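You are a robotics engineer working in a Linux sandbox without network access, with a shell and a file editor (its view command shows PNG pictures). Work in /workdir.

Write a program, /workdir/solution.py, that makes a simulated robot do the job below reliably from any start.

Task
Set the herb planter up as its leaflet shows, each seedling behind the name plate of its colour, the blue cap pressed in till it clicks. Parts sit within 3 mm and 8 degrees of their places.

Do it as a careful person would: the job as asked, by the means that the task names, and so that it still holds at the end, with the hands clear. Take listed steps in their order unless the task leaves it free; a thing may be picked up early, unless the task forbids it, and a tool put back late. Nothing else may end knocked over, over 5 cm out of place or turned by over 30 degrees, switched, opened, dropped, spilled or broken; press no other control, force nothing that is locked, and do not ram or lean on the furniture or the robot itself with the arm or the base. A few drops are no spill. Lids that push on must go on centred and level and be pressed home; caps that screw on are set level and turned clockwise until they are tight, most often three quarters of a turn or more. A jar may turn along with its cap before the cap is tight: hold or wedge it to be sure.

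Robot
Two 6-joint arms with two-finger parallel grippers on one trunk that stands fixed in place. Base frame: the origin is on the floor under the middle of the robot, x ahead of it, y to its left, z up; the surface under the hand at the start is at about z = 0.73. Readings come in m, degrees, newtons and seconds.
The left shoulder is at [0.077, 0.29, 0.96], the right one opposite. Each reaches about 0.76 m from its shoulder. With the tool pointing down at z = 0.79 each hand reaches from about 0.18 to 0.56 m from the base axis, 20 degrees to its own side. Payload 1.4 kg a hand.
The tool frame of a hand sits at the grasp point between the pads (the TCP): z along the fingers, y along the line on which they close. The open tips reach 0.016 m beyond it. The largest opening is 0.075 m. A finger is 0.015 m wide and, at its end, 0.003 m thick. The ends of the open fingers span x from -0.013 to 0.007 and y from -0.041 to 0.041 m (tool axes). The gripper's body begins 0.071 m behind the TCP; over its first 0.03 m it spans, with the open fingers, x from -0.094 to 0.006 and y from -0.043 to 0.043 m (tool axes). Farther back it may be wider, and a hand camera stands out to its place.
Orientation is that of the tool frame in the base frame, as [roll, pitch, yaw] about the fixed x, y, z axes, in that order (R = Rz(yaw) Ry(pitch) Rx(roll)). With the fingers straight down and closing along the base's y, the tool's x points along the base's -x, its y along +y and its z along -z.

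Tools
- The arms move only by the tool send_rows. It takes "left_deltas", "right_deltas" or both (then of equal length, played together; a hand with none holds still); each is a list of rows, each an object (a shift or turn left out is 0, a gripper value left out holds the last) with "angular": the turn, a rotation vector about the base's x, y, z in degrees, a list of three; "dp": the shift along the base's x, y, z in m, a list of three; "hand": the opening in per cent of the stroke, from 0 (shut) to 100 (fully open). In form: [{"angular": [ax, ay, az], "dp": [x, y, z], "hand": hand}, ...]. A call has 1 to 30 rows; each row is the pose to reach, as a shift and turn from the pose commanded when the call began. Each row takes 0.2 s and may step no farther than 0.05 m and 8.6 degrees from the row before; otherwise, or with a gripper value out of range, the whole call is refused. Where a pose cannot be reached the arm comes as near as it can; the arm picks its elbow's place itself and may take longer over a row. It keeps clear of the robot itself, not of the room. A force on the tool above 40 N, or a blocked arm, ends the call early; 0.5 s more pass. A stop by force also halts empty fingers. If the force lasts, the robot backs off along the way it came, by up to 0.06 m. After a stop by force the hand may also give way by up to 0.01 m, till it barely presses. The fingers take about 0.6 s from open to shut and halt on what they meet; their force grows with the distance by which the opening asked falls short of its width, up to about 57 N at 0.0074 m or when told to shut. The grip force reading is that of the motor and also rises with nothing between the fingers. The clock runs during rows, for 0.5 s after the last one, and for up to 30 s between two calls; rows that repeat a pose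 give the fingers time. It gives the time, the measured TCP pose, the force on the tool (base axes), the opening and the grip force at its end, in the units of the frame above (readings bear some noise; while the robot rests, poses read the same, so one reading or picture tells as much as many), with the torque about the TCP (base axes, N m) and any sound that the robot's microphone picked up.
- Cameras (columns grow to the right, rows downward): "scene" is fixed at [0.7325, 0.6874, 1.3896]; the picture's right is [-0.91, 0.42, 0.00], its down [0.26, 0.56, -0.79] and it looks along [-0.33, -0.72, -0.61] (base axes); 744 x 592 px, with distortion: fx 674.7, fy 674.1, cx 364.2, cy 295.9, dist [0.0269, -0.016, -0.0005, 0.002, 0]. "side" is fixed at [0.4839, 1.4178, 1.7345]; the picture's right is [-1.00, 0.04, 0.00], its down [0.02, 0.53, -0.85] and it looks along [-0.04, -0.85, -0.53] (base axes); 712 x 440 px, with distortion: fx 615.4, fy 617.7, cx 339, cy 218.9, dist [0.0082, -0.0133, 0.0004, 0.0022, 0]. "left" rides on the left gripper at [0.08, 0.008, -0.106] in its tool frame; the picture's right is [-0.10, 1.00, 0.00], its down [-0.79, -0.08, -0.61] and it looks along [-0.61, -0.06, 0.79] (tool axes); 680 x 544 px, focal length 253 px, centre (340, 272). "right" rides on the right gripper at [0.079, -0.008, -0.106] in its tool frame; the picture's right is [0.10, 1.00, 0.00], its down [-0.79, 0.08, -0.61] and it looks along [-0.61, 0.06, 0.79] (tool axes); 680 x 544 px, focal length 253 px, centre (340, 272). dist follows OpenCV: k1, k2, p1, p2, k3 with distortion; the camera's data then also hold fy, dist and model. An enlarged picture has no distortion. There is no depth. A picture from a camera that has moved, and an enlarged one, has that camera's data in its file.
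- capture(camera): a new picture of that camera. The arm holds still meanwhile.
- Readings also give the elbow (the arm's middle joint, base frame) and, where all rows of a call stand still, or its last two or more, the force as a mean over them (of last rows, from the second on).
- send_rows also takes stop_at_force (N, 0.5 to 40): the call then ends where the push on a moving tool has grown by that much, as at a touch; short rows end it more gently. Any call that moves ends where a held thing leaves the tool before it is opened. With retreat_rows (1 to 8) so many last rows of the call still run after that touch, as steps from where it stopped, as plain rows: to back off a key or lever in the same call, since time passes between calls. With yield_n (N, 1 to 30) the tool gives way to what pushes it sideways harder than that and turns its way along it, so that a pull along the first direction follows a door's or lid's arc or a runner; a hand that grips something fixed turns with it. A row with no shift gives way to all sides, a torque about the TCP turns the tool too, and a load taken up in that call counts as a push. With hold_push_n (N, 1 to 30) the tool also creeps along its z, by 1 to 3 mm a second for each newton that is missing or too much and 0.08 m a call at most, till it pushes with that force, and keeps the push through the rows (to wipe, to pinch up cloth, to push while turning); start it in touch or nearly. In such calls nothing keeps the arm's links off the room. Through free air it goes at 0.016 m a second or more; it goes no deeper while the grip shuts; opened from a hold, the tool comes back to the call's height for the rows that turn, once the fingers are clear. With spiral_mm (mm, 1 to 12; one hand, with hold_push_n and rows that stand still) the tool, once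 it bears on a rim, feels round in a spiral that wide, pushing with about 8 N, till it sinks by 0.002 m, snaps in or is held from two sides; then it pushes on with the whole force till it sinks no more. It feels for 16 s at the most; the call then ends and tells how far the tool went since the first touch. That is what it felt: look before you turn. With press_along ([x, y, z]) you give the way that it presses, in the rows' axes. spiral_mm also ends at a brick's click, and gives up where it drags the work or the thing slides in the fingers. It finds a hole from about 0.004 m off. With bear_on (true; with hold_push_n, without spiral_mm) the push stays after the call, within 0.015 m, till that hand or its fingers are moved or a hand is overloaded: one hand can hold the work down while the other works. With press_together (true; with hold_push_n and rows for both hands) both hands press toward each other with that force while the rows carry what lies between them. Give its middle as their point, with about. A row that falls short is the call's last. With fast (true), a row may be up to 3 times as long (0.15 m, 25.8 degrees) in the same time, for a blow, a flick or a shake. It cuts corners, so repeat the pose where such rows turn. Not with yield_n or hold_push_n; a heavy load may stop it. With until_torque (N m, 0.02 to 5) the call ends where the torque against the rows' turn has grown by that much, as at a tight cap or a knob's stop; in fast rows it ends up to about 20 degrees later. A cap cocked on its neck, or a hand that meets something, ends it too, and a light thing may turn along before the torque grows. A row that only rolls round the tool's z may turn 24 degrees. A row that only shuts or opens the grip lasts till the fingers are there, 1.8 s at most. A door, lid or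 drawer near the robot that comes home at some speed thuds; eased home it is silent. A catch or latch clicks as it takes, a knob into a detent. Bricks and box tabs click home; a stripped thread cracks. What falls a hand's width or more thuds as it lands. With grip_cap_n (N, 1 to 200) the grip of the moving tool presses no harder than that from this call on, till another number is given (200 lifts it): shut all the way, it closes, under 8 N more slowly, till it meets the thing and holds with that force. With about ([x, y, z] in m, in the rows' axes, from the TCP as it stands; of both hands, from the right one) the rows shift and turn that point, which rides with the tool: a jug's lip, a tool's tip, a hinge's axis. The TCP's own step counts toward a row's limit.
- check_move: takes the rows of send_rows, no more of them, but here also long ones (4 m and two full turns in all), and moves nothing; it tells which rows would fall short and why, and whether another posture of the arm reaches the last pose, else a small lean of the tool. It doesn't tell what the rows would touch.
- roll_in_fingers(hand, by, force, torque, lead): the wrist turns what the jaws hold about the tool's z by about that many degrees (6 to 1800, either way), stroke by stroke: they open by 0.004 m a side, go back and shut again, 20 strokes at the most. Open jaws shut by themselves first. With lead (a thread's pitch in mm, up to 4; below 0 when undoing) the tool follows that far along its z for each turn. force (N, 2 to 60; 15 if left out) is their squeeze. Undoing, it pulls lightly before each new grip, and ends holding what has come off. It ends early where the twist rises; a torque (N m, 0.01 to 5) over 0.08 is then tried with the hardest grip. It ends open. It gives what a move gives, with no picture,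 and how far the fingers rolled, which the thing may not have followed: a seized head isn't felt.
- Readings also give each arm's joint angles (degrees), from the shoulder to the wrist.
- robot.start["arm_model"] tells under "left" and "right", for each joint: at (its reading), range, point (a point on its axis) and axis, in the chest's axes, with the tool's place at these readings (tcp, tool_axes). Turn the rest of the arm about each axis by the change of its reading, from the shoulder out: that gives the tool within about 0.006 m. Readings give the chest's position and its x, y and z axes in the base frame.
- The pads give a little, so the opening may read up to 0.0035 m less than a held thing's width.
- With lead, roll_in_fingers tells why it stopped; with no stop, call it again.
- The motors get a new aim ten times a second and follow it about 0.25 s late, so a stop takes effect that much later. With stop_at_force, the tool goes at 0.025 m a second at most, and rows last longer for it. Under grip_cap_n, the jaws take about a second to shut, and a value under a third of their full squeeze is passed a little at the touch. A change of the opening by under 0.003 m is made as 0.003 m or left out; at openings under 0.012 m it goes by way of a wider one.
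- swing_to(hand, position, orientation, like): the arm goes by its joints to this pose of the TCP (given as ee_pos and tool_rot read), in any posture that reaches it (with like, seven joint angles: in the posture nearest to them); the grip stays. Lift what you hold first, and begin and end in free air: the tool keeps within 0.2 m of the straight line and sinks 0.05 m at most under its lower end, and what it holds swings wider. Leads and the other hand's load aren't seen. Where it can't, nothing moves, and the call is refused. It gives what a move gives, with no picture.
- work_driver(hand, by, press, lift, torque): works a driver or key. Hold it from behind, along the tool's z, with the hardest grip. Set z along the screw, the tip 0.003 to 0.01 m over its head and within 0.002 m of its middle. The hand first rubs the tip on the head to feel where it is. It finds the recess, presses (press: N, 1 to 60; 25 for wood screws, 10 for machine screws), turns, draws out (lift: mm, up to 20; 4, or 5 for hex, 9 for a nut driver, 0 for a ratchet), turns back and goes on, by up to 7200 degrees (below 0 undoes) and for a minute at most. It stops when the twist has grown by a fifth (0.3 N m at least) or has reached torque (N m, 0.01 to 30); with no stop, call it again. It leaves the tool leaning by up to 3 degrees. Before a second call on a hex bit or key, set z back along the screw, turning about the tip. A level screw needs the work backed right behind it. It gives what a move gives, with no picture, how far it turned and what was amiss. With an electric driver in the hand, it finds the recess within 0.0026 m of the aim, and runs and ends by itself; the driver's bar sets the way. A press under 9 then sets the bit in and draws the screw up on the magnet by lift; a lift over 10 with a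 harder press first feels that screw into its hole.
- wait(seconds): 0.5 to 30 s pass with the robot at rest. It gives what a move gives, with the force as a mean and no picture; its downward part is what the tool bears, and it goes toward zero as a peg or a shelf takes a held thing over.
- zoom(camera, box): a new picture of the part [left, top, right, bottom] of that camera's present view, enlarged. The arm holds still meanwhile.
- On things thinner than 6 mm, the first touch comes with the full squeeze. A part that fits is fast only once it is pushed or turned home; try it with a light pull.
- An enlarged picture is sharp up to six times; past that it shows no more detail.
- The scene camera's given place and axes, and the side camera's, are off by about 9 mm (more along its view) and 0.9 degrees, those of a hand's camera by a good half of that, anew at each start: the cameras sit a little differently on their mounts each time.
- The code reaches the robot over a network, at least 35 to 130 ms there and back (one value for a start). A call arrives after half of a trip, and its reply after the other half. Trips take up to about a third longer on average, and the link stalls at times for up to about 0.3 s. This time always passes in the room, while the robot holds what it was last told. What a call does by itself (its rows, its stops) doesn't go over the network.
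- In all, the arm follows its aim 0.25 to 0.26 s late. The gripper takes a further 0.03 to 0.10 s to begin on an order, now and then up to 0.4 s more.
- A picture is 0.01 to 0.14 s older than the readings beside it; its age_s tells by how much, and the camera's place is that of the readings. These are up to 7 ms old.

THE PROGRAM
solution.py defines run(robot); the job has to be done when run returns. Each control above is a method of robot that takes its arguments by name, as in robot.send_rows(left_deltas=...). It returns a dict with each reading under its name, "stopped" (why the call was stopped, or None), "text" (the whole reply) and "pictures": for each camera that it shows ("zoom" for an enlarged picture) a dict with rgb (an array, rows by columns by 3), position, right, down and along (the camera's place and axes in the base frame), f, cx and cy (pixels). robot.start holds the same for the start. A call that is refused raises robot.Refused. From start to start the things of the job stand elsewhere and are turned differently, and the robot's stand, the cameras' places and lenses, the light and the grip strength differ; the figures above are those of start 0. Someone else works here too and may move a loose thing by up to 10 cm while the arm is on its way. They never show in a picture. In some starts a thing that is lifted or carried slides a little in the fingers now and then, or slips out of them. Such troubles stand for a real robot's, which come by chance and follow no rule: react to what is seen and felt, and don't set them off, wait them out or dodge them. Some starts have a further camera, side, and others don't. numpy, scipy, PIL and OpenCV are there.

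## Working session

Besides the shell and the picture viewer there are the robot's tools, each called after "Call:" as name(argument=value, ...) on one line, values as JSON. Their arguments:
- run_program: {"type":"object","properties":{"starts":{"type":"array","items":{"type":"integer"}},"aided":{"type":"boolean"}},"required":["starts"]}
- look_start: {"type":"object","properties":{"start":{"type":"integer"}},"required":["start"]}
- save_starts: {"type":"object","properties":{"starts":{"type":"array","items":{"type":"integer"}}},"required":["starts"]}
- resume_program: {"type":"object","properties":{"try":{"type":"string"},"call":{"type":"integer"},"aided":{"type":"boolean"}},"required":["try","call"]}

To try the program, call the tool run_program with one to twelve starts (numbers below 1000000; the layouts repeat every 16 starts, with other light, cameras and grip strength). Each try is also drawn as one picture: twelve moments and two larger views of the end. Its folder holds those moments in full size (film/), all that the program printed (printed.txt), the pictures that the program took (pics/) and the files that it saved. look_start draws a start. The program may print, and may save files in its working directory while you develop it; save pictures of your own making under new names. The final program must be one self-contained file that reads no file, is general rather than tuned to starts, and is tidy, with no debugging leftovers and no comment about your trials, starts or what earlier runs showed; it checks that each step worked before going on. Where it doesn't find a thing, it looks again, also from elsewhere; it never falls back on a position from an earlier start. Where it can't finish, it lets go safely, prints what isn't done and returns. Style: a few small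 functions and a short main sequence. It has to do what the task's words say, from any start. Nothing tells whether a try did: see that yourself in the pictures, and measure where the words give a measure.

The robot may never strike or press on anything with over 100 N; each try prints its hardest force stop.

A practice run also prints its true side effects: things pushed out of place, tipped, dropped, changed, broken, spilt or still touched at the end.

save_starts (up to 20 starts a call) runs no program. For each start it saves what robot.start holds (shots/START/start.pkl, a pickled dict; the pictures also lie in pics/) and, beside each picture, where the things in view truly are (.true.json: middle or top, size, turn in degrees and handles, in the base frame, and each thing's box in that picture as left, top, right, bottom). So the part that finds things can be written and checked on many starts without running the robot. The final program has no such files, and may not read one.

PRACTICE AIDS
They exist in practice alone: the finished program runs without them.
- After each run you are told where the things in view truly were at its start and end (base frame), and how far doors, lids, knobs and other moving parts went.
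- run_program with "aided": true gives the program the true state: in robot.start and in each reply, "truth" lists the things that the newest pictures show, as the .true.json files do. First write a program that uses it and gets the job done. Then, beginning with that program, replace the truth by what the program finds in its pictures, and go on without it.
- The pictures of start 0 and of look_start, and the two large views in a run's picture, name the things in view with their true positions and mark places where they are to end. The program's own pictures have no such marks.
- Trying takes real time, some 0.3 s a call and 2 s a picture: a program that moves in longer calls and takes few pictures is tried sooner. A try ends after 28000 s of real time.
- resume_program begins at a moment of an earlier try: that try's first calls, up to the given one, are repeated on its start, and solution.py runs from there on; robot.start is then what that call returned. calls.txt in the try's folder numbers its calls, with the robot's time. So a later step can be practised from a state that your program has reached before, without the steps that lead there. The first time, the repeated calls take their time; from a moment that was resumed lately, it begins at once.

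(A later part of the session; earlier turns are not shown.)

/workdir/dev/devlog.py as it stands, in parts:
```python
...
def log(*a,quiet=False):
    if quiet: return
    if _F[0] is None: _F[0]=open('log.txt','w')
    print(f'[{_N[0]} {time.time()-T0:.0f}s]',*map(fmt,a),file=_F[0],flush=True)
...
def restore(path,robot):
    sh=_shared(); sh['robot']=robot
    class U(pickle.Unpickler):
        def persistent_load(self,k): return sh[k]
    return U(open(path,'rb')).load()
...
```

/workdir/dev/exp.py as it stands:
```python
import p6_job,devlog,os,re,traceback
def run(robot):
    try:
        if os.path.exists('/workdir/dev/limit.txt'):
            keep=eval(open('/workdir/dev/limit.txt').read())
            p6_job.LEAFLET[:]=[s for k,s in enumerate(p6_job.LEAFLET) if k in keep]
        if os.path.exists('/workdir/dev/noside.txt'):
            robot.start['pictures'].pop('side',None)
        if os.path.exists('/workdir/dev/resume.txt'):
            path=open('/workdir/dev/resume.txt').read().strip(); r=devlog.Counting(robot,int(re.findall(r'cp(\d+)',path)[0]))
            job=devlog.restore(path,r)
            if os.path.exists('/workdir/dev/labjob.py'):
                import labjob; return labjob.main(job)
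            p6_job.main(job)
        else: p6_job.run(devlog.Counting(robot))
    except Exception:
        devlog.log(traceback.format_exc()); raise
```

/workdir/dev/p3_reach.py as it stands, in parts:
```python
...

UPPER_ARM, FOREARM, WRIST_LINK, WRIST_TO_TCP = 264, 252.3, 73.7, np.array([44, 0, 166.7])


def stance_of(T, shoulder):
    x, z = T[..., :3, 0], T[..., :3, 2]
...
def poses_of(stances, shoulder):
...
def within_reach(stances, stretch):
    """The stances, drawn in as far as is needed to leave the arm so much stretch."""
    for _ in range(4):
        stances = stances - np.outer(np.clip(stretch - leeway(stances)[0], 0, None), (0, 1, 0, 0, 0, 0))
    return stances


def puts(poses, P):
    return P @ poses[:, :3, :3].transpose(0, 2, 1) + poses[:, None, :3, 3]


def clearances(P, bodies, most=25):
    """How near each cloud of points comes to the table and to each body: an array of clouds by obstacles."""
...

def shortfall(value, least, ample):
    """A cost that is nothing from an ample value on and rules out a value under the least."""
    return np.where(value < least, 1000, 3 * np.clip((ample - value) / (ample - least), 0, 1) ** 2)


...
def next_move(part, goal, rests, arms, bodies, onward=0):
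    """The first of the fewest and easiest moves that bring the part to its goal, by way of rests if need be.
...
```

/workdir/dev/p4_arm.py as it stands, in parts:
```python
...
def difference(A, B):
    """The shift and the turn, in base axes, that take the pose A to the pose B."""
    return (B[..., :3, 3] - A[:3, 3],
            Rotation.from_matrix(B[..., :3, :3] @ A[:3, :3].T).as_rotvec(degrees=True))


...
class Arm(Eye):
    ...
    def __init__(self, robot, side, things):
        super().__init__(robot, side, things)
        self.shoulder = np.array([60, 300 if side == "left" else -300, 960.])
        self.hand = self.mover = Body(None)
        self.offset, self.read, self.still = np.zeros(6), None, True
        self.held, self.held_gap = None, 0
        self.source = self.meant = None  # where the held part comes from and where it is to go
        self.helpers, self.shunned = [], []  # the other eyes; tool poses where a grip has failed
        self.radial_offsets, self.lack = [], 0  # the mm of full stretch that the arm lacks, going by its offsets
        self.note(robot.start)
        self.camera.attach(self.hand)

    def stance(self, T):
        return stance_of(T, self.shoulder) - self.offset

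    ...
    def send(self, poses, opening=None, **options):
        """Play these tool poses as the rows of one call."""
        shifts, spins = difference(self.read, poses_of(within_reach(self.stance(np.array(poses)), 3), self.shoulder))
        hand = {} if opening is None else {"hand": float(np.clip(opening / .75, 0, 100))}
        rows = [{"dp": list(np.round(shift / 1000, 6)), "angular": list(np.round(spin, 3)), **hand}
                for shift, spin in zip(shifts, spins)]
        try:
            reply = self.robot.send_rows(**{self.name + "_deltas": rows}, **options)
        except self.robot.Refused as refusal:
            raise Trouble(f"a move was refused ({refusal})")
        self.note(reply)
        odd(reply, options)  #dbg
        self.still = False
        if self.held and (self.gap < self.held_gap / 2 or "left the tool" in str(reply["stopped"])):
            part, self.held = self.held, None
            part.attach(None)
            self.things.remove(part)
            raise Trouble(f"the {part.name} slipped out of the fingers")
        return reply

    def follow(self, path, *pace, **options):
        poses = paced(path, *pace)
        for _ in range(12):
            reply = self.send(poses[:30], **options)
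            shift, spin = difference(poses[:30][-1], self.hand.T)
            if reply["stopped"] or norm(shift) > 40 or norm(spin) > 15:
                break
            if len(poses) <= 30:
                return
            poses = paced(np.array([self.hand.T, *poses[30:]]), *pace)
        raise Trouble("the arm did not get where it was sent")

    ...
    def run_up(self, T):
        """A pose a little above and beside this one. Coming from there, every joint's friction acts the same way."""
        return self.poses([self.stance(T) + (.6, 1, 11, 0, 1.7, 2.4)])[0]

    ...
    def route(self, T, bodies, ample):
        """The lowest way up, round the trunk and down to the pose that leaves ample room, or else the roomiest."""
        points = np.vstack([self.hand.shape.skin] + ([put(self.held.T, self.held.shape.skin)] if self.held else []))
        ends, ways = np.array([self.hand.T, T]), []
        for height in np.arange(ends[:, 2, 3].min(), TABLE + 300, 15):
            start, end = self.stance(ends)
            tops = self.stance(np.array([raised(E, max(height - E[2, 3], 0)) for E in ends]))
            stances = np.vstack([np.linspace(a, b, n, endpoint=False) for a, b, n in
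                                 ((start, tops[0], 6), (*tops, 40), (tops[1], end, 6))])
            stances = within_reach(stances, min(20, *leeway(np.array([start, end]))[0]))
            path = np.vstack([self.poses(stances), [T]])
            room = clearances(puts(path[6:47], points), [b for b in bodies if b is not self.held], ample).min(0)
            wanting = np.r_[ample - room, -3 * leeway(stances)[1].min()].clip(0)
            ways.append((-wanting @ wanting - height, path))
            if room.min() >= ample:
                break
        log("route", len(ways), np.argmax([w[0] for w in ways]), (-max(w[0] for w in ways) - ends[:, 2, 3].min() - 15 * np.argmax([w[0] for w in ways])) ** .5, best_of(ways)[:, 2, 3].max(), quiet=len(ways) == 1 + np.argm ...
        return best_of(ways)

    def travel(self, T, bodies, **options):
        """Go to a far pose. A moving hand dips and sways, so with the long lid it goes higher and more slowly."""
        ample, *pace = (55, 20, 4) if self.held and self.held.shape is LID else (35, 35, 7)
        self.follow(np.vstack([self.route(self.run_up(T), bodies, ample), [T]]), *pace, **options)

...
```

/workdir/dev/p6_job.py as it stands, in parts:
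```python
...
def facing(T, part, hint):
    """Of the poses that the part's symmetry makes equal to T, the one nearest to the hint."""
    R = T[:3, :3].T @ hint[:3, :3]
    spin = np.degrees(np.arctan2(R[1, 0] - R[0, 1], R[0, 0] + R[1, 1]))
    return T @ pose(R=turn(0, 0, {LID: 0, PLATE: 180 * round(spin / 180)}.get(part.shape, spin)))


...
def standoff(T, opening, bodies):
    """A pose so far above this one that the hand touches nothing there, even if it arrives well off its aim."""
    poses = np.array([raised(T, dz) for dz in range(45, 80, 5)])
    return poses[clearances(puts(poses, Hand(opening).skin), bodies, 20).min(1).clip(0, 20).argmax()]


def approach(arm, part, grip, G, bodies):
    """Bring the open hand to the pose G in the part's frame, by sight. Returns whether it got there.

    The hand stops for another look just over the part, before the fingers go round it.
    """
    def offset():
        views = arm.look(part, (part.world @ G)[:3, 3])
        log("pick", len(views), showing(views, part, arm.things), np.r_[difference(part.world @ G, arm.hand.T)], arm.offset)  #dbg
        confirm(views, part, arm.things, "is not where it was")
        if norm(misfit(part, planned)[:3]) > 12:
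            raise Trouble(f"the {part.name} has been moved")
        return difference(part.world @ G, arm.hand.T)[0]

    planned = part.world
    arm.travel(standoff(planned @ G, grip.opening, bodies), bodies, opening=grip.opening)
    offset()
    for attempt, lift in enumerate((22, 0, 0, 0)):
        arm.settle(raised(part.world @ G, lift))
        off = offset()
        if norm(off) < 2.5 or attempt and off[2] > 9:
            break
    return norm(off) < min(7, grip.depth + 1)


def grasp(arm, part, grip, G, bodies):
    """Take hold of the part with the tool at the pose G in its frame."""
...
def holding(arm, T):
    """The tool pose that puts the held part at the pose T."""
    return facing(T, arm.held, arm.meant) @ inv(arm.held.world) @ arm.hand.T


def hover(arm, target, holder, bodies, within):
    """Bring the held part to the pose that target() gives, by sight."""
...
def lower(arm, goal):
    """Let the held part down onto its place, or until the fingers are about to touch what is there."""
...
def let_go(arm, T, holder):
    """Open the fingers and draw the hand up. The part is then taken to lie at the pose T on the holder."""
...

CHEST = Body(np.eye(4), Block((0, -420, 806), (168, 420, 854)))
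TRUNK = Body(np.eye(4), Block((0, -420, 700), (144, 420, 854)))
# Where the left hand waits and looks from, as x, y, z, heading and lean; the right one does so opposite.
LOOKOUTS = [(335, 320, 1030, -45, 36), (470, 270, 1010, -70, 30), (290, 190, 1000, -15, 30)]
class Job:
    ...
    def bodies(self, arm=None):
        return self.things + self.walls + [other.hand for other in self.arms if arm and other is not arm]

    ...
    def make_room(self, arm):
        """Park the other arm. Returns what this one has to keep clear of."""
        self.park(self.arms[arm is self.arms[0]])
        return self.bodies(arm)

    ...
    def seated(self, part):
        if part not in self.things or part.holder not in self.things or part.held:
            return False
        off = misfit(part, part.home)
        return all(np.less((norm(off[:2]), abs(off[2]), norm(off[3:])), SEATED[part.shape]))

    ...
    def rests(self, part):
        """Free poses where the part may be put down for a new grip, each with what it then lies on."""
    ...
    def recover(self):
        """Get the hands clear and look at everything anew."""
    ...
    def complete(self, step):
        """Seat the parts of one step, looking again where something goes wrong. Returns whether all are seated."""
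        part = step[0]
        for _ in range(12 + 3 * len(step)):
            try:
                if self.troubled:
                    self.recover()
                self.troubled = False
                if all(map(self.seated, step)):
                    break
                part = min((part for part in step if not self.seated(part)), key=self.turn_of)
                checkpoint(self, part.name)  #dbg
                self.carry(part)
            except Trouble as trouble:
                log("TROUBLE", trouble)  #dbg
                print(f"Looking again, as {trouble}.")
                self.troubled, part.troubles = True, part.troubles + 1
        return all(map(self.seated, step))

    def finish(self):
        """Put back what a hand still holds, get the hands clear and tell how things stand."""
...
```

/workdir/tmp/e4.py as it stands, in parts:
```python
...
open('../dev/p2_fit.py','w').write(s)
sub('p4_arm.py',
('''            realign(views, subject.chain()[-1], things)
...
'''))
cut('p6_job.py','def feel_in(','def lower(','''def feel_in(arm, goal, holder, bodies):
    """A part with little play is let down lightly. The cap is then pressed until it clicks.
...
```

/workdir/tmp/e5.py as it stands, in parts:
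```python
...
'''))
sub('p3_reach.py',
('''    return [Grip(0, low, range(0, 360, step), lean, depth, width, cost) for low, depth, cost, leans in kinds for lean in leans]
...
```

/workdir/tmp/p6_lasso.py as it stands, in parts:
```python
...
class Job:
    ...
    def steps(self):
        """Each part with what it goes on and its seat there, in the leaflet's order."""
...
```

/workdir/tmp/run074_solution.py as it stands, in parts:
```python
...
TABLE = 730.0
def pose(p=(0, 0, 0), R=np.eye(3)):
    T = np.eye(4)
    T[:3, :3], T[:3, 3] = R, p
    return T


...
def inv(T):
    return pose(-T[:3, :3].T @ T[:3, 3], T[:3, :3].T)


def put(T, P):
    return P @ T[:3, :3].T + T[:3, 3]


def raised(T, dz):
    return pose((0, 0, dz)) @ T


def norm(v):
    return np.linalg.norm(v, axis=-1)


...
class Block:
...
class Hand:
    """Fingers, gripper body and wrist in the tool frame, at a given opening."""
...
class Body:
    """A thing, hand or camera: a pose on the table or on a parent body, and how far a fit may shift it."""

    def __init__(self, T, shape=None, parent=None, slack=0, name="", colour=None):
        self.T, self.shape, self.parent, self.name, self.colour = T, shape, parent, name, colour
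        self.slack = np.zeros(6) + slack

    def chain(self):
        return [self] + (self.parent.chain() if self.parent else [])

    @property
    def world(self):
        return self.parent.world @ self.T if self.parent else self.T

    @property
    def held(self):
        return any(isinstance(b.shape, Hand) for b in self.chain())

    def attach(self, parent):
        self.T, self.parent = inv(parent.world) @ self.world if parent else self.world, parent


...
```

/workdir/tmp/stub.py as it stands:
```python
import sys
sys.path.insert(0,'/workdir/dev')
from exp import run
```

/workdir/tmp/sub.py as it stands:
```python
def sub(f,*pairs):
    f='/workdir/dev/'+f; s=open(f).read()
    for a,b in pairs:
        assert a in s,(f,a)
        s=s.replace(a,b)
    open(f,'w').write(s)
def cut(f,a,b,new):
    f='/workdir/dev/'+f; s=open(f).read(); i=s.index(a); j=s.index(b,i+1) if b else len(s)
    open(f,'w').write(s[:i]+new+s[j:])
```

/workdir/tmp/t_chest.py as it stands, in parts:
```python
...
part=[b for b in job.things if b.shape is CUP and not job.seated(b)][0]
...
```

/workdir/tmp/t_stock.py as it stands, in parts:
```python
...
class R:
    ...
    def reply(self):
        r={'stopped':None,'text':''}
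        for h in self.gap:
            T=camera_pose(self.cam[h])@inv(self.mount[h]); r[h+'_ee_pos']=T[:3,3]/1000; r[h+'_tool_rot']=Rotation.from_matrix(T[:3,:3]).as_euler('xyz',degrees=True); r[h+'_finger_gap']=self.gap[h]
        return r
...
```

View /workdir/tmp/m0.png

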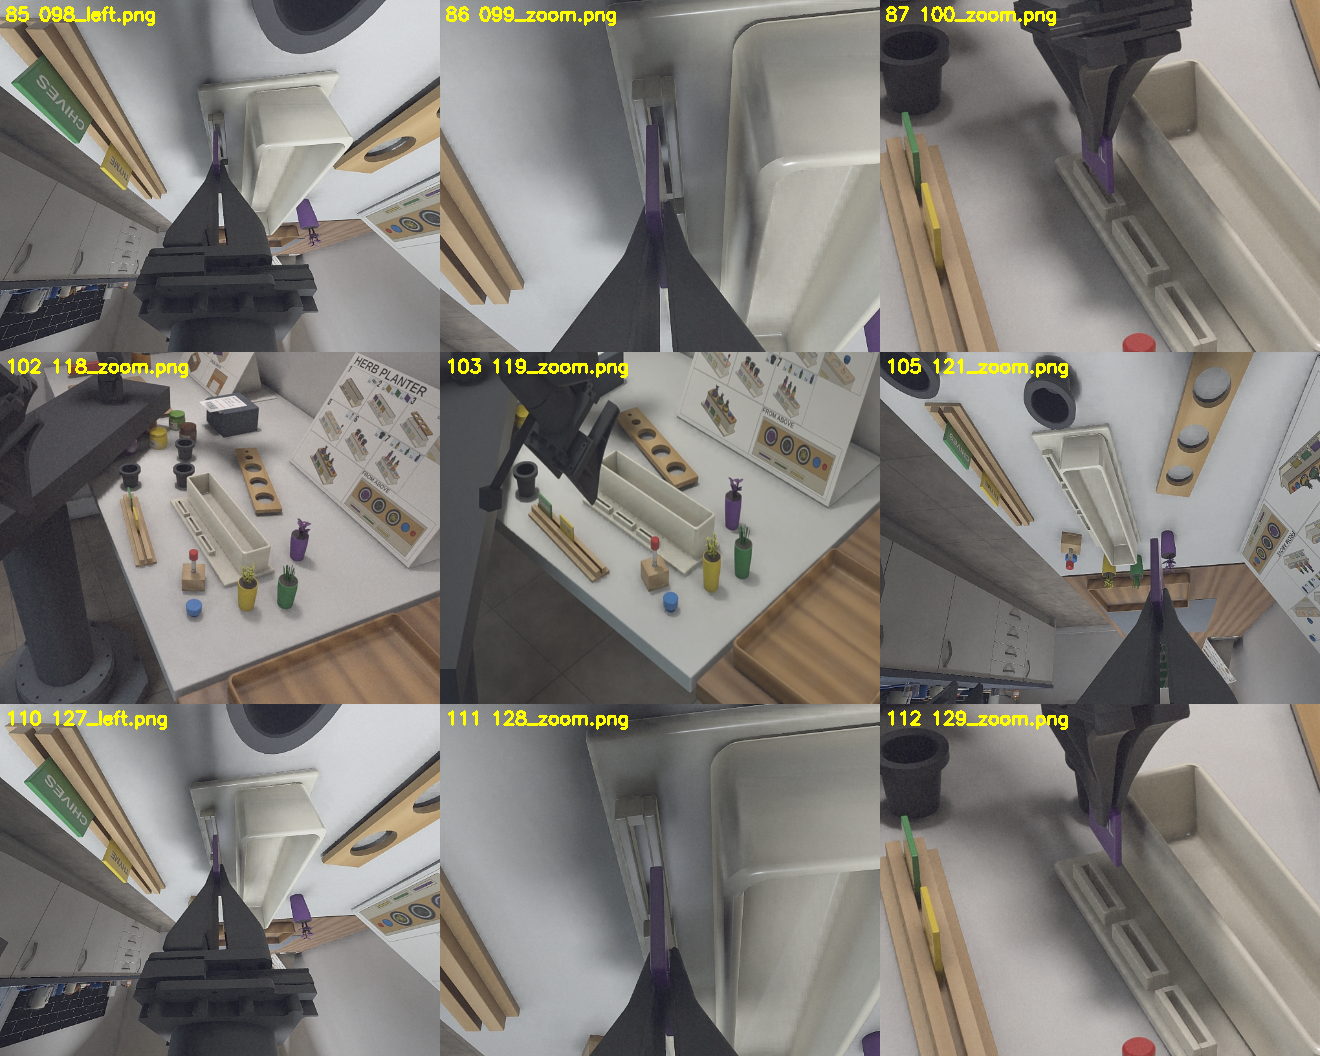

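```bash
cd /workdir; mkdir -p tmp/bak7 && cp dev/p?_*.py tmp/bak7/; cd tmp; cat > e_chest.py <<'E'
from sub import *
sub('p3_reach.py',
('''WRIST_TO_TCP = 264, 252.3, 73.7, np.array([44, 0, 166.7])
''','''WRIST_TO_TCP = 264, 252.3, 73.7, np.array([44, 0, 166.7])
CHEST = Body(np.eye(4), Block((0, -420, 806), (168, 420, 854)))
TRUNK = Body(np.eye(4), Block((0, -420, 700), (144, 420, 854)))
'''),
('''def shortfall(value''','''def off_chest(poses, points, margin):
    """The poses, moved ahead as far as keeps these points of a hand off the chest, which overhangs the table."""
    x, _, z = puts(poses, points).T
    (_, _, bottom), (front, _, top), moved = CHEST.shape.lo, CHEST.shape.hi, poses.copy()
    moved[:, 0, 3] += (front + margin - (x + np.maximum(2 * (bottom - z), 8 * (z - top)).clip(0)).min(0)).clip(0)
    return moved


def shortfall(value'''))
sub('p6_job.py',
('''CHEST = Body(np.eye(4), Block((0, -420, 806), (168, 420, 854)))
TRUNK = Body(np.eye(4), Block((0, -420, 700), (144, 420, 854)))
''',''),
('''    poses = np.array([raised(T, dz) for dz in range(45, 80, 5)])
    return poses[clearances(puts(poses, Hand(opening).skin), bodies, 20).min(1).clip(0, 20).argmax()]''',
'''    skin = Hand(opening).skin
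    poses = off_chest(np.array([raised(T, dz) for dz in range(45, 80, 5)]), skin, 25)
    return poses[clearances(puts(poses, skin), bodies, 20).min(1).clip(0, 20).argmax()]'''),
('''    arm.travel(standoff(planned @ G, grip.opening, bodies), bodies, opening=grip.opening)
''','''    try:
        arm.travel(standoff(planned @ G, grip.opening, bodies), bodies, opening=grip.opening)
    except Trouble:
        arm.shunned.append(planned @ G)
        raise
'''),
('''                if all(map(self.seated, step)):
                    break
''','''                if all(map(self.seated, step)) or sum(arm.bumps for arm in self.arms) > 3:
                    break
'''))
sub('p4_arm.py',
('''        self.held, self.held_gap = None, 0
''','''        self.held, self.held_gap, self.bumps = None, 0, 0
'''),
('''    def stance(self, T):
''','''    @property
    def skin(self):
        """Points on the hand and on what it holds, in the tool frame."""
        return np.vstack([self.hand.shape.skin] + ([put(self.held.T, self.held.shape.skin)] if self.held else []))

    def stance(self, T):
'''),
('''        shifts, spins = difference(self.read, poses_of(within_reach(self.stance(np.array(poses)), 3), self.shoulder))
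''','''        stances = within_reach(self.stance(off_chest(np.array(poses), self.skin, 4)), 3)
        log("off chest", (off_chest(np.array(poses), self.skin, 4) - poses)[:, 0, 3], quiet=np.allclose(off_chest(np.array(poses), self.skin, 4), poses))  #dbg
        shifts, spins = difference(self.read, poses_of(stances, self.shoulder))
'''),
('''            if reply["stopped"] or norm(shift) > 40 or norm(spin) > 15:
''','''            self.bumps += bool(reply["stopped"])
            if reply["stopped"] or norm(shift) > 40 or norm(spin) > 15:
'''),
('''        points = np.vstack([self.hand.shape.skin] + ([put(self.held.T, self.held.shape.skin)] if self.held else []))
        ends, ways = np.array([self.hand.T, T]), []
''','''        points, ends, ways = self.skin, np.array([self.hand.T, T]), []
'''),
('''            path = np.vstack([self.poses(stances), [T]])
''','''            path = np.vstack([self.poses(stances), [T]])
            path = off_chest(path, points, (norm(path[:, None, :3, 3] - ends[:, :3, 3]).min(1) / 2).clip(0, 25))
'''))
E
python3 e_chest.py; cd ..; cat > tmp/t_chest2.py <<'E'
import sys; sys.path.insert(0,'/workdir/dev')
from p6_job import *
import devlog, p6_job, p4_arm, p3_reach, glob, re
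p6_job.log=p4_arm.log=lambda *a,**k:None
def plain(poses,points,margin): return poses
for run in sys.argv[1:]:
    L=[l.split(None,5) for l in open(run+'/log.txt') if '--- call' in l]
    out=[]
    for l in L:
        job=devlog.restore(f'{run}/cp{l[4]}.pkl',None); part=job.kit[l[5].strip()]
        if part.held or part not in job.things or part.holder not in job.things: continue
        goal=facing(part.home,part,part.world); rests=job.rests(part)
        move=next_move(part,goal,[T for T,_ in rests],job.arms,job.bodies(),0)
        if not move: continue
        arm,grip,G,stop,Ge=move; T=part.world@G; sk=Hand(grip.opening).skin; bodies=job.bodies(arm)
        S=standoff(T,grip.opening,bodies)
        def dx(P,pts,m=4): P=np.array(P); return (off_chest(P,pts,m)-P)[:,0,3].max()
        def both(T):
            a=arm.route(T,bodies,35); p4_arm.off_chest=plain; b=arm.route(T,bodies,35); p4_arm.off_chest=off_chest
            return norm(a[:,:3,3]-b[:,:3,3]).max()
        r=[dx([T],sk),dx([arm.run_up(T),arm.run_up(raised(T,22))],sk),S[0,3]-T[0,3],both(arm.run_up(S))]
        part.T,part.parent=inv(G),arm.hand; arm.held=part; arm.hand.shape=Hand(grip.width); arm.hand.T=raised(T,45)
        E=stop@Ge
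        r+=[dx([raised(T,45)],arm.skin),dx([raised(E,z) for z in (0,15,30,45)],arm.skin),both(arm.run_up(raised(E,25)))]
        if max(r)>.5: out.append(f'   {part.name} {T[:2,3].round()} '+str(np.round(r)))
    print(run,len(L)); print(*out,sep='\n')
E
ls -d runs/067_* runs/068_*; (ls -d runs/067_* runs/068_* | xargs -P 4 -n 2 python3 tmp/t_chest2.py) 2>&1 | grep -v '^$'; python3 tmp/t_chest.py | grep -v "^[a-z]"
```

```text
runs/067_start295
runs/067_start296
runs/067_start297
runs/067_start298
runs/067_start299
runs/067_start300
runs/067_start301
runs/067_start302
runs/067_start303
runs/068_start302
runs/068_start303
runs/068_start307
runs/068_start309
runs/068_start317
runs/068_start318
runs/067_start299 12
   cup 2 [205. 147.] [0. 0. 4. 0. 0. 0. 6.]
runs/067_start300 12
   cup 3 [200. 131.] [ 0.  0. 19.  0.  0.  0. 14.]
runs/067_start297 12
   cup 1 [192. 148.] [ 0.  0.  8.  0.  5.  0. 20.]
runs/067_start298 13
runs/067_start295 14
runs/067_start296 13
runs/067_start301 16
runs/067_start302 20
runs/068_start318 14
runs/068_start303 15
   cap [ 228. -116.] [0. 0. 5. 0. 0. 0. 0.]
runs/068_start307 16
runs/067_start303 18
   cap [ 226. -117.] [0. 0. 7. 0. 0. 0. 0.]
runs/068_start302 13
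runs/068_start309 16
runs/068_start317 15
(174, 182) left True [-27.5 247.2 -42.6 199.   12.7 -26.4] [-0.4  0.  -0.9] 0.37265640166931424
  standoff 45.0 [(0, array([12., 20.])), (18, array([ 6., 20.])), (33, array([-0., 20.])), (45, array([-4., 20.])), (60, array([-4., 20.])), (75, array([-4., 20.]))]
  route [60. 60. 60. 60. 60. 60. 60. 60. 60. 60. 60. 60. 60. 60. 60. 60. 60. 60. 60. 60. 60. 60. 60. 60. 60. 60. 60. 60. 60. 60. 60. 60. 60. 60. 60. 60. 60. 60. 60. 60. 60. 60. 60. 54. 49. 44. 38. 32. 27.
 25. 25. 25. 25.]
(199, 132) left True [-42.4 241.9 -10.6 177.5   1.8 -43.4] [ 0.  0. -1.] 0.07263228605000142
  standoff 45.0 [(0, array([23., 23.])), (18, array([24., 41.])), (33, array([24., 48.])), (45, array([24., 48.])), (60, array([24., 48.])), (75, array([24., 48.]))]
  route [60. 60. 60. 60. 60. 60. 60. 60. 60. 60. 60. 60. 60. 60. 60. 60. 60. 60. 60. 60. 60. 60. 60. 60. 60. 60. 60. 60. 60. 60. 60. 60. 60. 60. 60. 60. 60. 60. 60. 60. 60. 59. 54. 49. 43. 39. 34. 28. 23.
 23. 23. 23. 23.]
(185, 100) left True [-44.2 279.2 -22.9 186.2  10.1 -44.6] [-0.2  0.  -1. ] 0.1567201284423977
  standoff 45.0 [(0, array([17., 32.])), (18, array([13., 32.])), (33, array([10., 32.])), (45, array([ 8., 32.])), (60, array([ 8., 32.])), (75, array([ 8., 32.]))]
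  route [60. 60. 60. 60. 60. 60. 60. 60. 60. 60. 60. 60. 60. 60. 60. 60. 60. 60. 60. 60. 60. 60. 60. 60. 60. 60. 60. 60. 60. 60. 60. 60. 60. 60. 60. 60. 60. 60. 60. 60. 60. 60. 56. 51. 46. 42. 37. 30. 25.
 24. 24. 24. 24.]
(190, 0) left True [-59.7 340.4 -10.6 177.5   1.8 -60.7] [ 0.  0. -1.] 0.15812852924884507
  standoff 45.0 [(0, array([15., 23.])), (18, array([15., 39.])), (33, array([15., 39.])), (45, array([15., 39.])), (60, array([15., 39.])), (75, array([15., 39.]))]
  route [60. 60. 60. 60. 60. 60. 60. 60. 60. 60. 60. 60. 60. 60. 60. 60. 60. 60. 60. 60. 60. 60. 60. 60. 60. 60. 60. 60. 60. 60. 60. 60. 60. 60. 60. 60. 60. 60. 60. 60. 60. 60. 54. 49. 44. 39. 35. 28. 24.
 23. 23. 23. 23.]
(200, 200) left True [-31.7 243.4 -22.9 189.4   3.4  -8.5] [-0.2  0.1 -1. ] 0.06198869975522071
  standoff 45.0 [(0, array([11., 31.])), (18, array([10., 31.])), (33, array([ 8., 31.])), (45, array([ 7., 31.])), (60, array([ 7., 31.])), (75, array([ 7., 31.]))]
  route [60. 60. 60. 60. 60. 60. 60. 60. 60. 60. 60. 60. 60. 60. 60. 60. 60. 60. 60. 60. 60. 60. 60. 60. 60. 60. 60. 60. 60. 60. 60. 60. 60. 60. 60. 60. 60. 60. 60. 60. 60. 60. 59. 53. 47. 42. 37. 30. 26.
 24. 24. 24. 24.]
(215, 150) left True [-40.5 250.9 -10.6 177.5   1.8 -17.5] [ 0. -0. -1.] 0.011188443090593416
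  standoff 45.0 [(0, array([15., 23.])), (18, array([15., 39.])), (33, array([17., 40.])), (45, array([19., 43.])), (60, array([21., 45.])), (75, array([23., 47.]))]
  route [60. 60. 60. 60. 60. 60. 60. 60. 60. 60. 60. 60. 60. 60. 60. 60. 60. 60. 60. 60. 60. 60. 60. 60. 60. 60. 60. 60. 60. 60. 60. 60. 60. 60. 60. 60. 60. 60. 60. 60. 60. 60. 53. 47. 41. 34. 29. 27. 26.
 26. 26. 25. 24.]
```

```bash
cd /workdir; ls dev/*.txt; cp tmp/stub.py solution.py
```

```text
dev/head.txt
dev/trials.txt
```

Call:
run_program(starts=[347,297,348])

```text
start 347: the program ran to its end; ended at 735 s after 749 calls; force stops 0; side effects: none; picture: runs/075_start347/film.png
truly, at the start (base frame, m): planter lid middle [0.58, 0.218, 0.738], turned 149.0 degrees; growing cup middle [0.206, 0.146, 0.752], turned 152.0 degrees; basil seedling middle [0.633, -0.059, 0.772], turned 84.0 degrees; basil name plate middle [0.423, -0.07, 0.754], turned -61.0 degrees; growing cup middle [0.238, 0.258, 0.752], turned -168.0 degrees; chives seedling middle [0.713, -0.024, 0.772], turned -72.0 degrees; chives name plate middle [0.349, 0.061, 0.754], turned -61.0 degrees; growing cup middle [0.341, 0.271, 0.752], turned -46.0 degrees; thyme seedling middle [0.602, -0.116, 0.772], turned -37.0 degrees; thyme name plate middle [0.386, -0.004, 0.754], turned -61.0 degrees; dipstick middle [0.492, -0.112, 0.77], turned -50.0 degrees; filler cap middle [0.555, -0.161, 0.74], turned -23.0 degrees; plum jar middle [0.152, 0.301, 0.753], turned -63.0 degrees; lemon jar middle [0.212, 0.361, 0.753], turned -45.0 degrees; label rack middle [0.386, -0.004, 0.738], turned -61.0 degrees; planter trough middle [0.485, 0.075, 0.761], turned -45.0 degrees
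truly, at the end (base frame, m): planter lid middle [0.496, 0.085, 0.793], turned -45.0 degrees; growing cup middle [0.476, 0.105, 0.787], turned 68.0 degrees; basil seedling middle [0.431, 0.15, 0.811], turned 108.0 degrees; basil name plate middle [0.392, 0.112, 0.756], turned -45.0 degrees; growing cup middle [0.521, 0.059, 0.787], turned -72.0 degrees; chives seedling middle [0.476, 0.105, 0.811], turned -48.0 degrees; chives name plate middle [0.437, 0.067, 0.756], turned -45.0 degrees; growing cup middle [0.431, 0.15, 0.787], turned -93.0 degrees; thyme seedling middle [0.522, 0.06, 0.811], turned -25.0 degrees; thyme name plate middle [0.482, 0.021, 0.756], turned -45.0 degrees; dipstick middle [0.579, 0.003, 0.783], turned -38.0 degrees; filler cap middle [0.557, 0.024, 0.804], turned -23.0 degrees; fig jar middle [0.272, 0.421, 0.753], turned -27.0 degrees; lemon jar middle [0.212, 0.361, 0.753], turned -45.0 degrees; address label middle [0.332, 0.53, 0.805], turned -45.0 degrees; plum jar middle [0.152, 0.301, 0.753], turned -63.0 degrees
The planter is set up.

start 297: the program ran to its end; ended at 738 s after 752 calls; force stops 0; side effects: none; picture: runs/075_start297/film.png
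truly, at the start (base frame, m): planter lid middle [0.41, 0.261, 0.738], turned 147.0 degrees; growing cup middle [0.194, 0.147, 0.752], turned 62.0 degrees; basil seedling middle [0.618, 0.026, 0.772], turned -58.0 degrees; basil name plate middle [0.341, -0.053, 0.754], turned -57.0 degrees; growing cup middle [0.299, 0.171, 0.752], turned 60.0 degrees; chives seedling middle [0.636, -0.061, 0.772], turned 16.0 degrees; chives name plate middle [0.259, 0.072, 0.754], turned -57.0 degrees; growing cup middle [0.576, 0.119, 0.752], turned 78.0 degrees; thyme seedling middle [0.584, -0.152, 0.772], turned -33.0 degrees; thyme name plate middle [0.3, 0.01, 0.754], turned -57.0 degrees; dipstick middle [0.437, -0.14, 0.77], turned -71.0 degrees; filler cap middle [0.5, -0.203, 0.74], turned -25.0 degrees; lemon jar middle [0.177, 0.325, 0.753], turned -45.0 degrees; fig jar middle [0.237, 0.385, 0.753], turned -27.0 degrees; planter trough middle [0.45, 0.04, 0.761], turned -45.0 degrees; plum jar middle [0.117, 0.265, 0.753], turned -63.0 degrees
truly, at the end (base frame, m): planter lid middle [0.46, 0.05, 0.793], turned -45.0 degrees; growing cup middle [0.395, 0.115, 0.787], turned 14.0 degrees; basil seedling middle [0.396, 0.115, 0.811], turned -45.0 degrees; basil name plate middle [0.356, 0.077, 0.756], turned -45.0 degrees; growing cup middle [0.487, 0.026, 0.787], turned 30.0 degrees; chives seedling middle [0.441, 0.07, 0.811], turned 40.0 degrees; chives name plate middle [0.401, 0.031, 0.756], turned -45.0 degrees; growing cup middle [0.441, 0.069, 0.787], turned 55.0 degrees; thyme seedling middle [0.486, 0.024, 0.811], turned -9.0 degrees; thyme name plate middle [0.447, -0.013, 0.756], turned -45.0 degrees; dipstick middle [0.543, -0.033, 0.783], turned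 -59.0 degrees; filler cap middle [0.521, -0.011, 0.804], turned -6.0 degrees; address label middle [0.297, 0.495, 0.805], turned -45.0 degrees; fig jar middle [0.237, 0.385, 0.753], turned -27.0 degrees; lemon jar middle [0.177, 0.325, 0.753], turned -45.0 degrees; label feeder middle [0.315, 0.513, 0.767], turned -45.0 degrees
Looking again, as the cup 3 is not where it was.
The planter is set up.

start 348: the program ran to its end; ended at 805 s after 780 calls; force stops 1, the hardest at 42 N; side effects: none; picture: runs/075_start348/film.png
truly, at the start (base frame, m): planter lid middle [0.467, 0.259, 0.738], turned 118.0 degrees; growing cup middle [0.199, 0.132, 0.752], turned -124.0 degrees; basil seedling middle [0.614, 0.033, 0.772], turned -35.0 degrees; basil name plate middle [0.338, -0.07, 0.754], turned -52.0 degrees; growing cup middle [0.314, 0.182, 0.752], turned 150.0 degrees; chives seedling middle [0.62, -0.09, 0.772], turned -170.0 degrees; chives name plate middle [0.246, 0.048, 0.754], turned -52.0 degrees; growing cup middle [0.267, 0.296, 0.752], turned -50.0 degrees; thyme seedling middle [0.56, -0.12, 0.772], turned -174.0 degrees; thyme name plate middle [0.292, -0.011, 0.754], turned -52.0 degrees; dipstick middle [0.458, -0.105, 0.77], turned -69.0 degrees; filler cap middle [0.485, -0.167, 0.74], turned -36.0 degrees; label rack middle [0.292, -0.011, 0.738], turned -52.0 degrees; dipstick block middle [0.458, -0.105, 0.744], turned -69.0 degrees; planter trough middle [0.45, 0.04, 0.761], turned -45.0 degrees; lemon jar middle [0.177, 0.325, 0.753], turned -45.0 degrees
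truly, at the end (base frame, m): planter lid middle [0.46, 0.05, 0.793], turned -45.0 degrees; growing cup middle [0.441, 0.07, 0.787], turned -172.0 degrees; basil seedling middle [0.395, 0.115, 0.811], turned -22.0 degrees; basil name plate middle [0.357, 0.076, 0.756], turned -45.0 degrees; growing cup middle [0.485, 0.025, 0.787], turned 139.0 degrees; chives seedling middle [0.441, 0.07, 0.811], turned -145.0 degrees; chives name plate middle [0.401, 0.031, 0.756], turned -45.0 degrees; growing cup middle [0.394, 0.115, 0.787], turned -97.0 degrees; thyme seedling middle [0.486, 0.024, 0.811], turned -163.0 degrees; thyme name plate middle [0.446, -0.014, 0.756], turned -45.0 degrees; dipstick middle [0.543, -0.032, 0.783], turned -57.0 degrees; filler cap middle [0.521, -0.011, 0.804], turned -24.0 degrees; address label middle [0.297, 0.495, 0.805], turned -45.0 degrees; fig jar middle [0.237, 0.385, 0.753], turned -27.0 degrees; lemon jar middle [0.177, 0.325, 0.753], turned -45.0 degrees; label feeder middle [0.315, 0.513, 0.767], turned -45.0 degrees
Looking again, as the arm did not get where it was sent.
The planter is set up.
```

```bash
cd /workdir; grep -n -B42 "TROUBLE" runs/075_start348/log.txt | cut -c1-220; grep -h "off chest" runs/075_*/log.txt | cut -c1-200; grep -e '--- call' runs/075_start347/log.txt
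```

```text
18-[1 73s] turn basil plate 0.16
19-[1 73s] turn chives plate 0.23
20-[1 73s] turn thyme plate 0.19
21-[1 73s] --- call 18 basil plate
22-[1 74s] basil plate left final width 4 depth 10 [-53.8 469.8 -15.2 167.9  -1.2  -0.9] [-37.8 376.5 -13.2 168.    0.3   7.2]
23-[2 107s] pick 2 0.99 [ 1.   8.3 43.6 -0.   0.2 -1.2] [ 1.3 -1.9 -6.1  2.3  0.9  1. ]
24-[3 114s] pick 2 1.04 [ 0.8  0.2 22.6  0.3 -0.3 -0. ] [ 1.4 -1.3 -6.   2.5  0.9  1. ]
25-[4 121s] pick 2 0.98 [-0.  -0.1 -1.  -0.3  0.3 -0.2] [ 1.4 -1.3 -6.3  2.5  0.9  1. ]
26-[4 128s] held 3.00 0.99 [-0.1 -0.1 -0.1 -0.  -0.  -0. ]
27-[4 141s] moving [ 1.  -0.5  0.  -0.4 -0.2  0.3]
28-[5 150s] hover [-4.  -1.9 23.9 -0.1 -0.1  0.1] 1.19 [ 97. 103. 102.  92.  70.] [ 0.3 -0.1 -1.1 -0.   0.4  0. ]
29-[5 162s] moving [ 0.3 -0.3  0.  -0.1 -0.1  0.1]
30-[6 171s] hover [-0.1  0.8 -0.8 -0.   0.8 -0.1] 1.14 [ 97. 102.  96.  92.  70.] [ 0.4 -0.  -0.9 -0.  -0.2  0. ]
31-[6 176s] slid down 1 [18.7  1.8  8.9] False
32-[6 181s] slid nudge 2.50 [18.6 -0.4  7.6]
33-[6 185s] slid nudge 3.50 [14.4 -1.3  4.5]
34-[6 188s] slid on [13.8 -1.   2.9] [-29.5  -1.1  11. ]
35-[6 192s] slid on [14.7 -1.5  3.7] [-28.6  -1.3  11.4]
36-[6 195s] slid on [16.9 -2.3  4.3] [-26.5  -2.2  11.6]
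37-[6 198s] slid in [20.4 -1.2  2.7] [-23.2  -1.1   8.2]
38-[6 202s] slid in [22.4 -0.7 -0.1] [-21.3  -0.5   5.2]
39-[6 204s] lowering [-0.3  1.7  2.  -0.2  0.2 -0.3]
40-[6 204s] lower 0.00 [-0.3  1.7  2.  -0.2  0.2 -0.3]
41-[6 212s] refind basil plate 0.54 0.55 [-2.2 -0.1 -0.4  0.   4.2 -0. ]
42-[6 212s] realign  [37. 26. 30. 36. 20.  9. 18.] 47
43-[7 213s] slid seen [13.9 -0.6  9.4] [-30.1  -0.4  10.9] [ 1.2 -0.1 -0.4 -0.   0.2  0. ]
44-[7 227s] refind basil plate 0.57 0.58 [ 0.9  0.   4.1  0.  21.6  0. ]
45-[7 228s] realign  [37. 15. 31. 43. 25. 11. 16.] 55
46-[8 228s] hover [ 51.6  -2.9   2.5  -0.7 -12.4   0.2] 1.21 [87. 84. 78. nan 51.] [ 2.5  0.1 -3.1  0.   2.5  0. ]
47-[8 237s] moving [ 0.3 -0.4  0.  -0.1 -0.1  0.2]
48-[9 245s] hover [-0.7  1.1 -1.9  0.2  0.  -0.1] 1.15 [82. 88. 78. 37. 30.] [ 2.3  0.1 -3.   0.   2.3  0. ]
49-[9 250s] slid down 1 [17.9  1.1  7.4] False
50-[9 253s] slid nudge 2.50 [18.3 -0.2  6.6]
51-[9 256s] slid nudge 3.50 [18.1 -0.9  5.9]
52-[9 258s] slid nudge 4.50 [17.5 -1.7  3.9]
53-[9 261s] slid on [15.9 -2.2  4.2] [-27.4  -1.9  11.7]
54-[9 264s] slid on [15.9 -3.1  4.5] [-27.4  -2.6  12.1]
55-[9 268s] slid on [17.5 -3.   4.2] [-25.9  -2.7  11.6]
56-[9 271s] slid in [19.3 -2.3  3.2] [-24.4  -2.2   8.9]
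57-[9 274s] slid in [23.3 -1.7 -0.3] [-20.4  -1.8   4.8]
58-[9 277s] lowering [ 0.1  1.3  2.9  0.1 -0.2 -0.3]
59-[9 279s]   ! stopped in row 2 (left hand): the force on the tool passed its limit at 42 N (the readings are from after the stop); the commanded pose is now the measured one stopped in row 2 (left hand): the force on t
60:[9 279s] TROUBLE the arm did not get where it was sent
[46 857s] off chest [0.  0.  0.  4.5 4.5 4.5]
[60 1118s] off chest [0.  0.  0.  1.6 1.6 1.6]
[1 75s] --- call 18 chives plate
[8 235s] --- call 80 thyme plate
[16 361s] --- call 144 basil plate
[23 473s] --- call 197 lid
[31 611s] --- call 255 lid
[38 715s] --- call 305 cap
[45 824s] --- call 362 dipstick
[52 941s] --- call 416 cup 1
[59 1045s] --- call 469 cup 2
[67 1179s] --- call 536 cup 3
[74 1283s] --- call 584 thyme seedling
[81 1391s] --- call 638 basil seedling
[88 1472s] --- call 687 chives seedling
```

```bash
cd /workdir; cat > dev/labjob.py <<'E'
from p6_job import *
import p6_job
def stow(job,part,xy):
    T=pose((*xy,TABLE))
    arm,grip,G,stop,Ge=next_move(part,T,[],job.arms,job.bodies())
    log('LAB stow',xy,arm.name,arm.stance(part.world@G),arm.stance(stop@Ge))
    grasp(arm,part,grip,G,job.make_room(arm)); arm.move(raised(arm.hand.T,45))
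    T=stop@Ge@inv(G); arm.meant=T
    hover(arm,lambda: pose((35,0,10))@T,None,job.bodies(arm),4)
    arm.move(holding(arm,raised(T,8)),8)
    lower(arm,lambda:T); let_go(arm,T,None)
    job.recover()
    log('LAB stowed',part.world[:3,3])
def main(job):
    part=[p for p in job.steps[4] if not job.seated(p)][0]
    for xy in ((174,182),(164,212)):
        try: stow(job,part,xy)
        except Trouble as t: log('LAB',t); job.recover()
    log('LAB complete',job.complete(job.steps[4]))
    job.finish()
E
echo /workdir/runs/075_start347/cp536.pkl > dev/resume.txt
```

```text
(no output)
```

Call:
resume_program(try="075_start347", call=536)

```text
start 347: the program crashed; ended at 577 s after 44 calls; force stops 0; side effects: none; picture: runs/076_start347/film.png
truly, at the start (base frame, m): planter lid middle [0.58, 0.218, 0.738], turned 149.0 degrees; growing cup middle [0.206, 0.146, 0.752], turned 152.0 degrees; basil seedling middle [0.633, -0.059, 0.772], turned 84.0 degrees; basil name plate middle [0.423, -0.07, 0.754], turned -61.0 degrees; growing cup middle [0.238, 0.258, 0.752], turned -168.0 degrees; chives seedling middle [0.713, -0.024, 0.772], turned -72.0 degrees; chives name plate middle [0.349, 0.061, 0.754], turned -61.0 degrees; growing cup middle [0.341, 0.271, 0.752], turned -46.0 degrees; thyme seedling middle [0.602, -0.116, 0.772], turned -37.0 degrees; thyme name plate middle [0.386, -0.004, 0.754], turned -61.0 degrees; dipstick middle [0.492, -0.112, 0.77], turned -50.0 degrees; filler cap middle [0.555, -0.161, 0.74], turned -23.0 degrees; plum jar middle [0.152, 0.301, 0.753], turned -63.0 degrees; lemon jar middle [0.212, 0.361, 0.753], turned -45.0 degrees; label rack middle [0.386, -0.004, 0.738], turned -61.0 degrees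; planter trough middle [0.485, 0.075, 0.761], turned -45.0 degrees
truly, at the end (base frame, m): planter lid middle [0.496, 0.085, 0.793], turned -45.0 degrees; growing cup middle [0.476, 0.105, 0.787], turned 68.0 degrees; basil seedling middle [0.633, -0.059, 0.772], turned 84.0 degrees; basil name plate middle [0.392, 0.112, 0.756], turned -45.0 degrees; growing cup middle [0.171, 0.182, 0.752], turned -156.0 degrees; chives seedling middle [0.713, -0.024, 0.772], turned -72.0 degrees; chives name plate middle [0.437, 0.067, 0.756], turned -45.0 degrees; growing cup middle [0.431, 0.15, 0.787], turned -93.0 degrees; thyme seedling middle [0.602, -0.116, 0.772], turned -37.0 degrees; thyme name plate middle [0.482, 0.021, 0.756], turned -45.0 degrees; dipstick middle [0.579, 0.003, 0.783], turned -38.0 degrees; filler cap middle [0.557, 0.024, 0.804], turned -23.0 degrees; plum jar middle [0.152, 0.301, 0.753], turned -63.0 degrees; lemon jar middle [0.212, 0.361, 0.753], turned -45.0 degrees; apricot jar middle [0.152, 0.421, 0.753], turned -54.0 degrees; fig jar middle [0.272, 0.421, 0.753], turned -27.0 degrees
Traceback (most recent call last):
  File "/workdir/dev/labjob.py", line 17, in main
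    try: stow(job,part,xy)
         ~~~~^^^^^^^^^^^^^
  File "/workdir/dev/labjob.py", line 12, in stow
    job.recover()
    ~~~~~~~~~~~^^
  File "/workdir/dev/p6_job.py", line 443, in recover
    arm.move(raised(arm.hand.T, 40))
    ~~~~~~~~^^^^^^^^^^^^^^^^^^^^^^^^
  File "/workdir/dev/p4_arm.py", line 172, in move
    self.follow(blend(self.hand.T, T), step, **options)
    ~~~~~~~~~~~^^^^^^^^^^^^^^^^^^^^^^^^^^^^^^^^^^^^^^^^
  File "/workdir/dev/p4_arm.py", line 169, in follow
    raise Trouble("the arm did not get where it was sent")
p4_arm.Trouble: the arm did not get where it was sent

During handling of the above exception, another exception occurred:

Traceback (most recent call last):
  File "/workdir/dev/exp.py", line 13, in run
    import labjob; return labjob.main(job)
                          ~~~~~~~~~~~^^^^^
  File "/workdir/dev/labjob.py", line 18, in main
    except Trouble as t: log('LAB',t); job.recover()
                                       ~~~~~~~~~~~^^
  File "/workdir/dev/p6_job.py", line 444, in recover
    self.survey()
    ~~~~~~~~~~~^^
  File "/workdir/dev/p6_job.py", line 316, in survey
    self.park(arm, lookout)
    ~~~~~~~~~^^^^^^^^^^^^^^
  File "/workdir/dev/p6_job.py", line 305, in park
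    arm.travel(T, self.bodies(arm))
    ~~~~~~~~~~^^^^^^^^^^^^^^^^^^^^^
  File "/workdir/dev/p4_arm.py", line 217, in travel
    self.follow(np.vstack([self.route(self.run_up(T), bodies, ample), [T]]), *pace, **options)
    ~~~~~~~~~~~^^^^^^^^^^^^^^^^^^^^^^^^^^^^^^^^^^^^^^^^^^^^^^^^^^^^^^^^^^^^^^^^^^^^^^^^^^^^^^^
  File "/workdir/dev/p4_arm.py", line 169, in follow
    raise Trouble("the arm did not get where it was sent")
p4_arm.Trouble: the arm did not get where it was sent
```

```bash
cd /workdir; cut -c1-330 runs/076_start347/log.txt | head -50; ls runs/076_start347; uptime; nproc
```

```text
[0 850s] LAB stow (174, 182) left [-12.2 314.1 -70.7 214.    2.1  -1.1] [-25.1 268.1 -70.7 211.3  16.3 -21.6]
[0 857s] moving [ 0.4 -0.2 -0.4  0.1 -0.1  0. ]
[0 862s] refind cup 3 0.69 0.70 [ 0.1 -0.   0.  -0.  -0.  -0. ]
[1 862s] pick 2 0.68 [-0.  -0.6 52.  -0.6  0.1 -0.1] [-0.1  9.4  0.3  1.1 -1.9  0.8]
[1 871s] refind cup 3 0.67 0.67 [ 0.  0. -0. -0.  0.  0.]
[2 871s] pick 2 0.66 [ 1.4 -0.3 22.7 -0.1 -0.4 -0. ] [-0.1  9.4  0.6  1.  -1.9  0.8]
[2 875s] moving [ 0.  -0.3 -0.4  0.1 -0.  -0.1]
[3 879s] pick 2 0.75 [ 0.5  0.6 -1.   0.1 -0.1  0. ] [-0.1  9.4  0.4  1.  -1.9  0.8]
[3 886s] moving [ 0.1 -0.6  0.2 -0.  -0.1 -0.2]
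[3 890s] held 49.00 0.58 [ 0.   0.6  0.  -0.9  0.   0.8]
[3 895s] route 9 7 3.00 917.30
[3 905s] moving [ 0.   0.  -0.4  0.2  0.   0. ]
[3 911s] refind cup 3 0.80 0.78 [-0.1  0.1  0.3  1.8 -0.8  0.3]
[4 916s] hover [-0.6  3.3 18.7 -0.1  1.2  0.3] None [77. 76. 98. 91. 87.] [-0.7  0.7  1.  -0.6  0.   0.6]
[5 932s] hover [-0.4  0.8  0.6 -0.2 -0.1  0.2] None [78. 80. 94. 91. 83.] [-0.7  0.8  1.1 -0.1 -0.2  0.3]
[5 940s] lowering [ 0.9 -1.   0.3  0.2 -0.3  0.1]
[5 942s] lowering [ 0.3 -0.7  0.2  0.  -0.   0.4]
[5 942s] lower 0.00 [ 0.3 -0.7  0.2  0.  -0.   0.4]
[5 944s] off chest [0.  0.  0.  5.8 9.6 9.6]
[5 946s]   ! None left hand out of reach, approached as far as the arm can: row 3 (row 3: the arm would meet the robot's body; short by 0.009 m and 0.0 degrees) []
[5 948s] off chest [0.  0.  4.6 9.1 9.1 9.1]
[5 949s]   ! None left hand out of reach, approached as far as the arm can: row 1 (row 1: the arm would meet the robot's body; short by 0.004 m and 0.0 degrees) []
[5 949s] LAB the arm did not get where it was sent
[5 949s] off chest [0.  0.  4.6 9.1 9.1 9.1]
[5 950s]   ! None left hand out of reach, approached as far as the arm can: row 1 (row 1: the arm would meet the robot's body; short by 0.004 m and 0.0 degrees) []
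[5 954s]   ! None left hand out of reach, approached as far as the arm can: row 1 (row 1: the arm would meet the robot's body; short by 0.01 m and 0.0 degrees) []
[5 954s] Traceback (most recent call last):
  File "/workdir/dev/labjob.py", line 17, in main
    try: stow(job,part,xy)
         ~~~~^^^^^^^^^^^^^
  File "/workdir/dev/labjob.py", line 12, in stow
    job.recover()
    ~~~~~~~~~~~^^
  File "/workdir/dev/p6_job.py", line 443, in recover
    arm.move(raised(arm.hand.T, 40))
    ~~~~~~~~^^^^^^^^^^^^^^^^^^^^^^^^
  File "/workdir/dev/p4_arm.py", line 172, in move
    self.follow(blend(self.hand.T, T), step, **options)
    ~~~~~~~~~~~^^^^^^^^^^^^^^^^^^^^^^^^^^^^^^^^^^^^^^^^
  File "/workdir/dev/p4_arm.py", line 169, in follow
    raise Trouble("the arm did not get where it was sent")
p4_arm.Trouble: the arm did not get where it was sent

During handling of the above exception, another exception occurred:

Traceback (most recent call last):
  File "/workdir/dev/exp.py", line 13, in run
    import labjob; return labjob.main(job)
                          ~~~~~~~~~~~^^^^^
  File "/workdir/dev/labjob.py", line 18, in main
calls.txt
film
film.png
log.txt
o001.jpg
o002.jpg
o003.jpg
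o004.jpg
o005.jpg
pics
printed.txt
solution.py
 12:49:55 up 21:20,  0 users,  load average: 0.03, 0.02, 0.11
2
```

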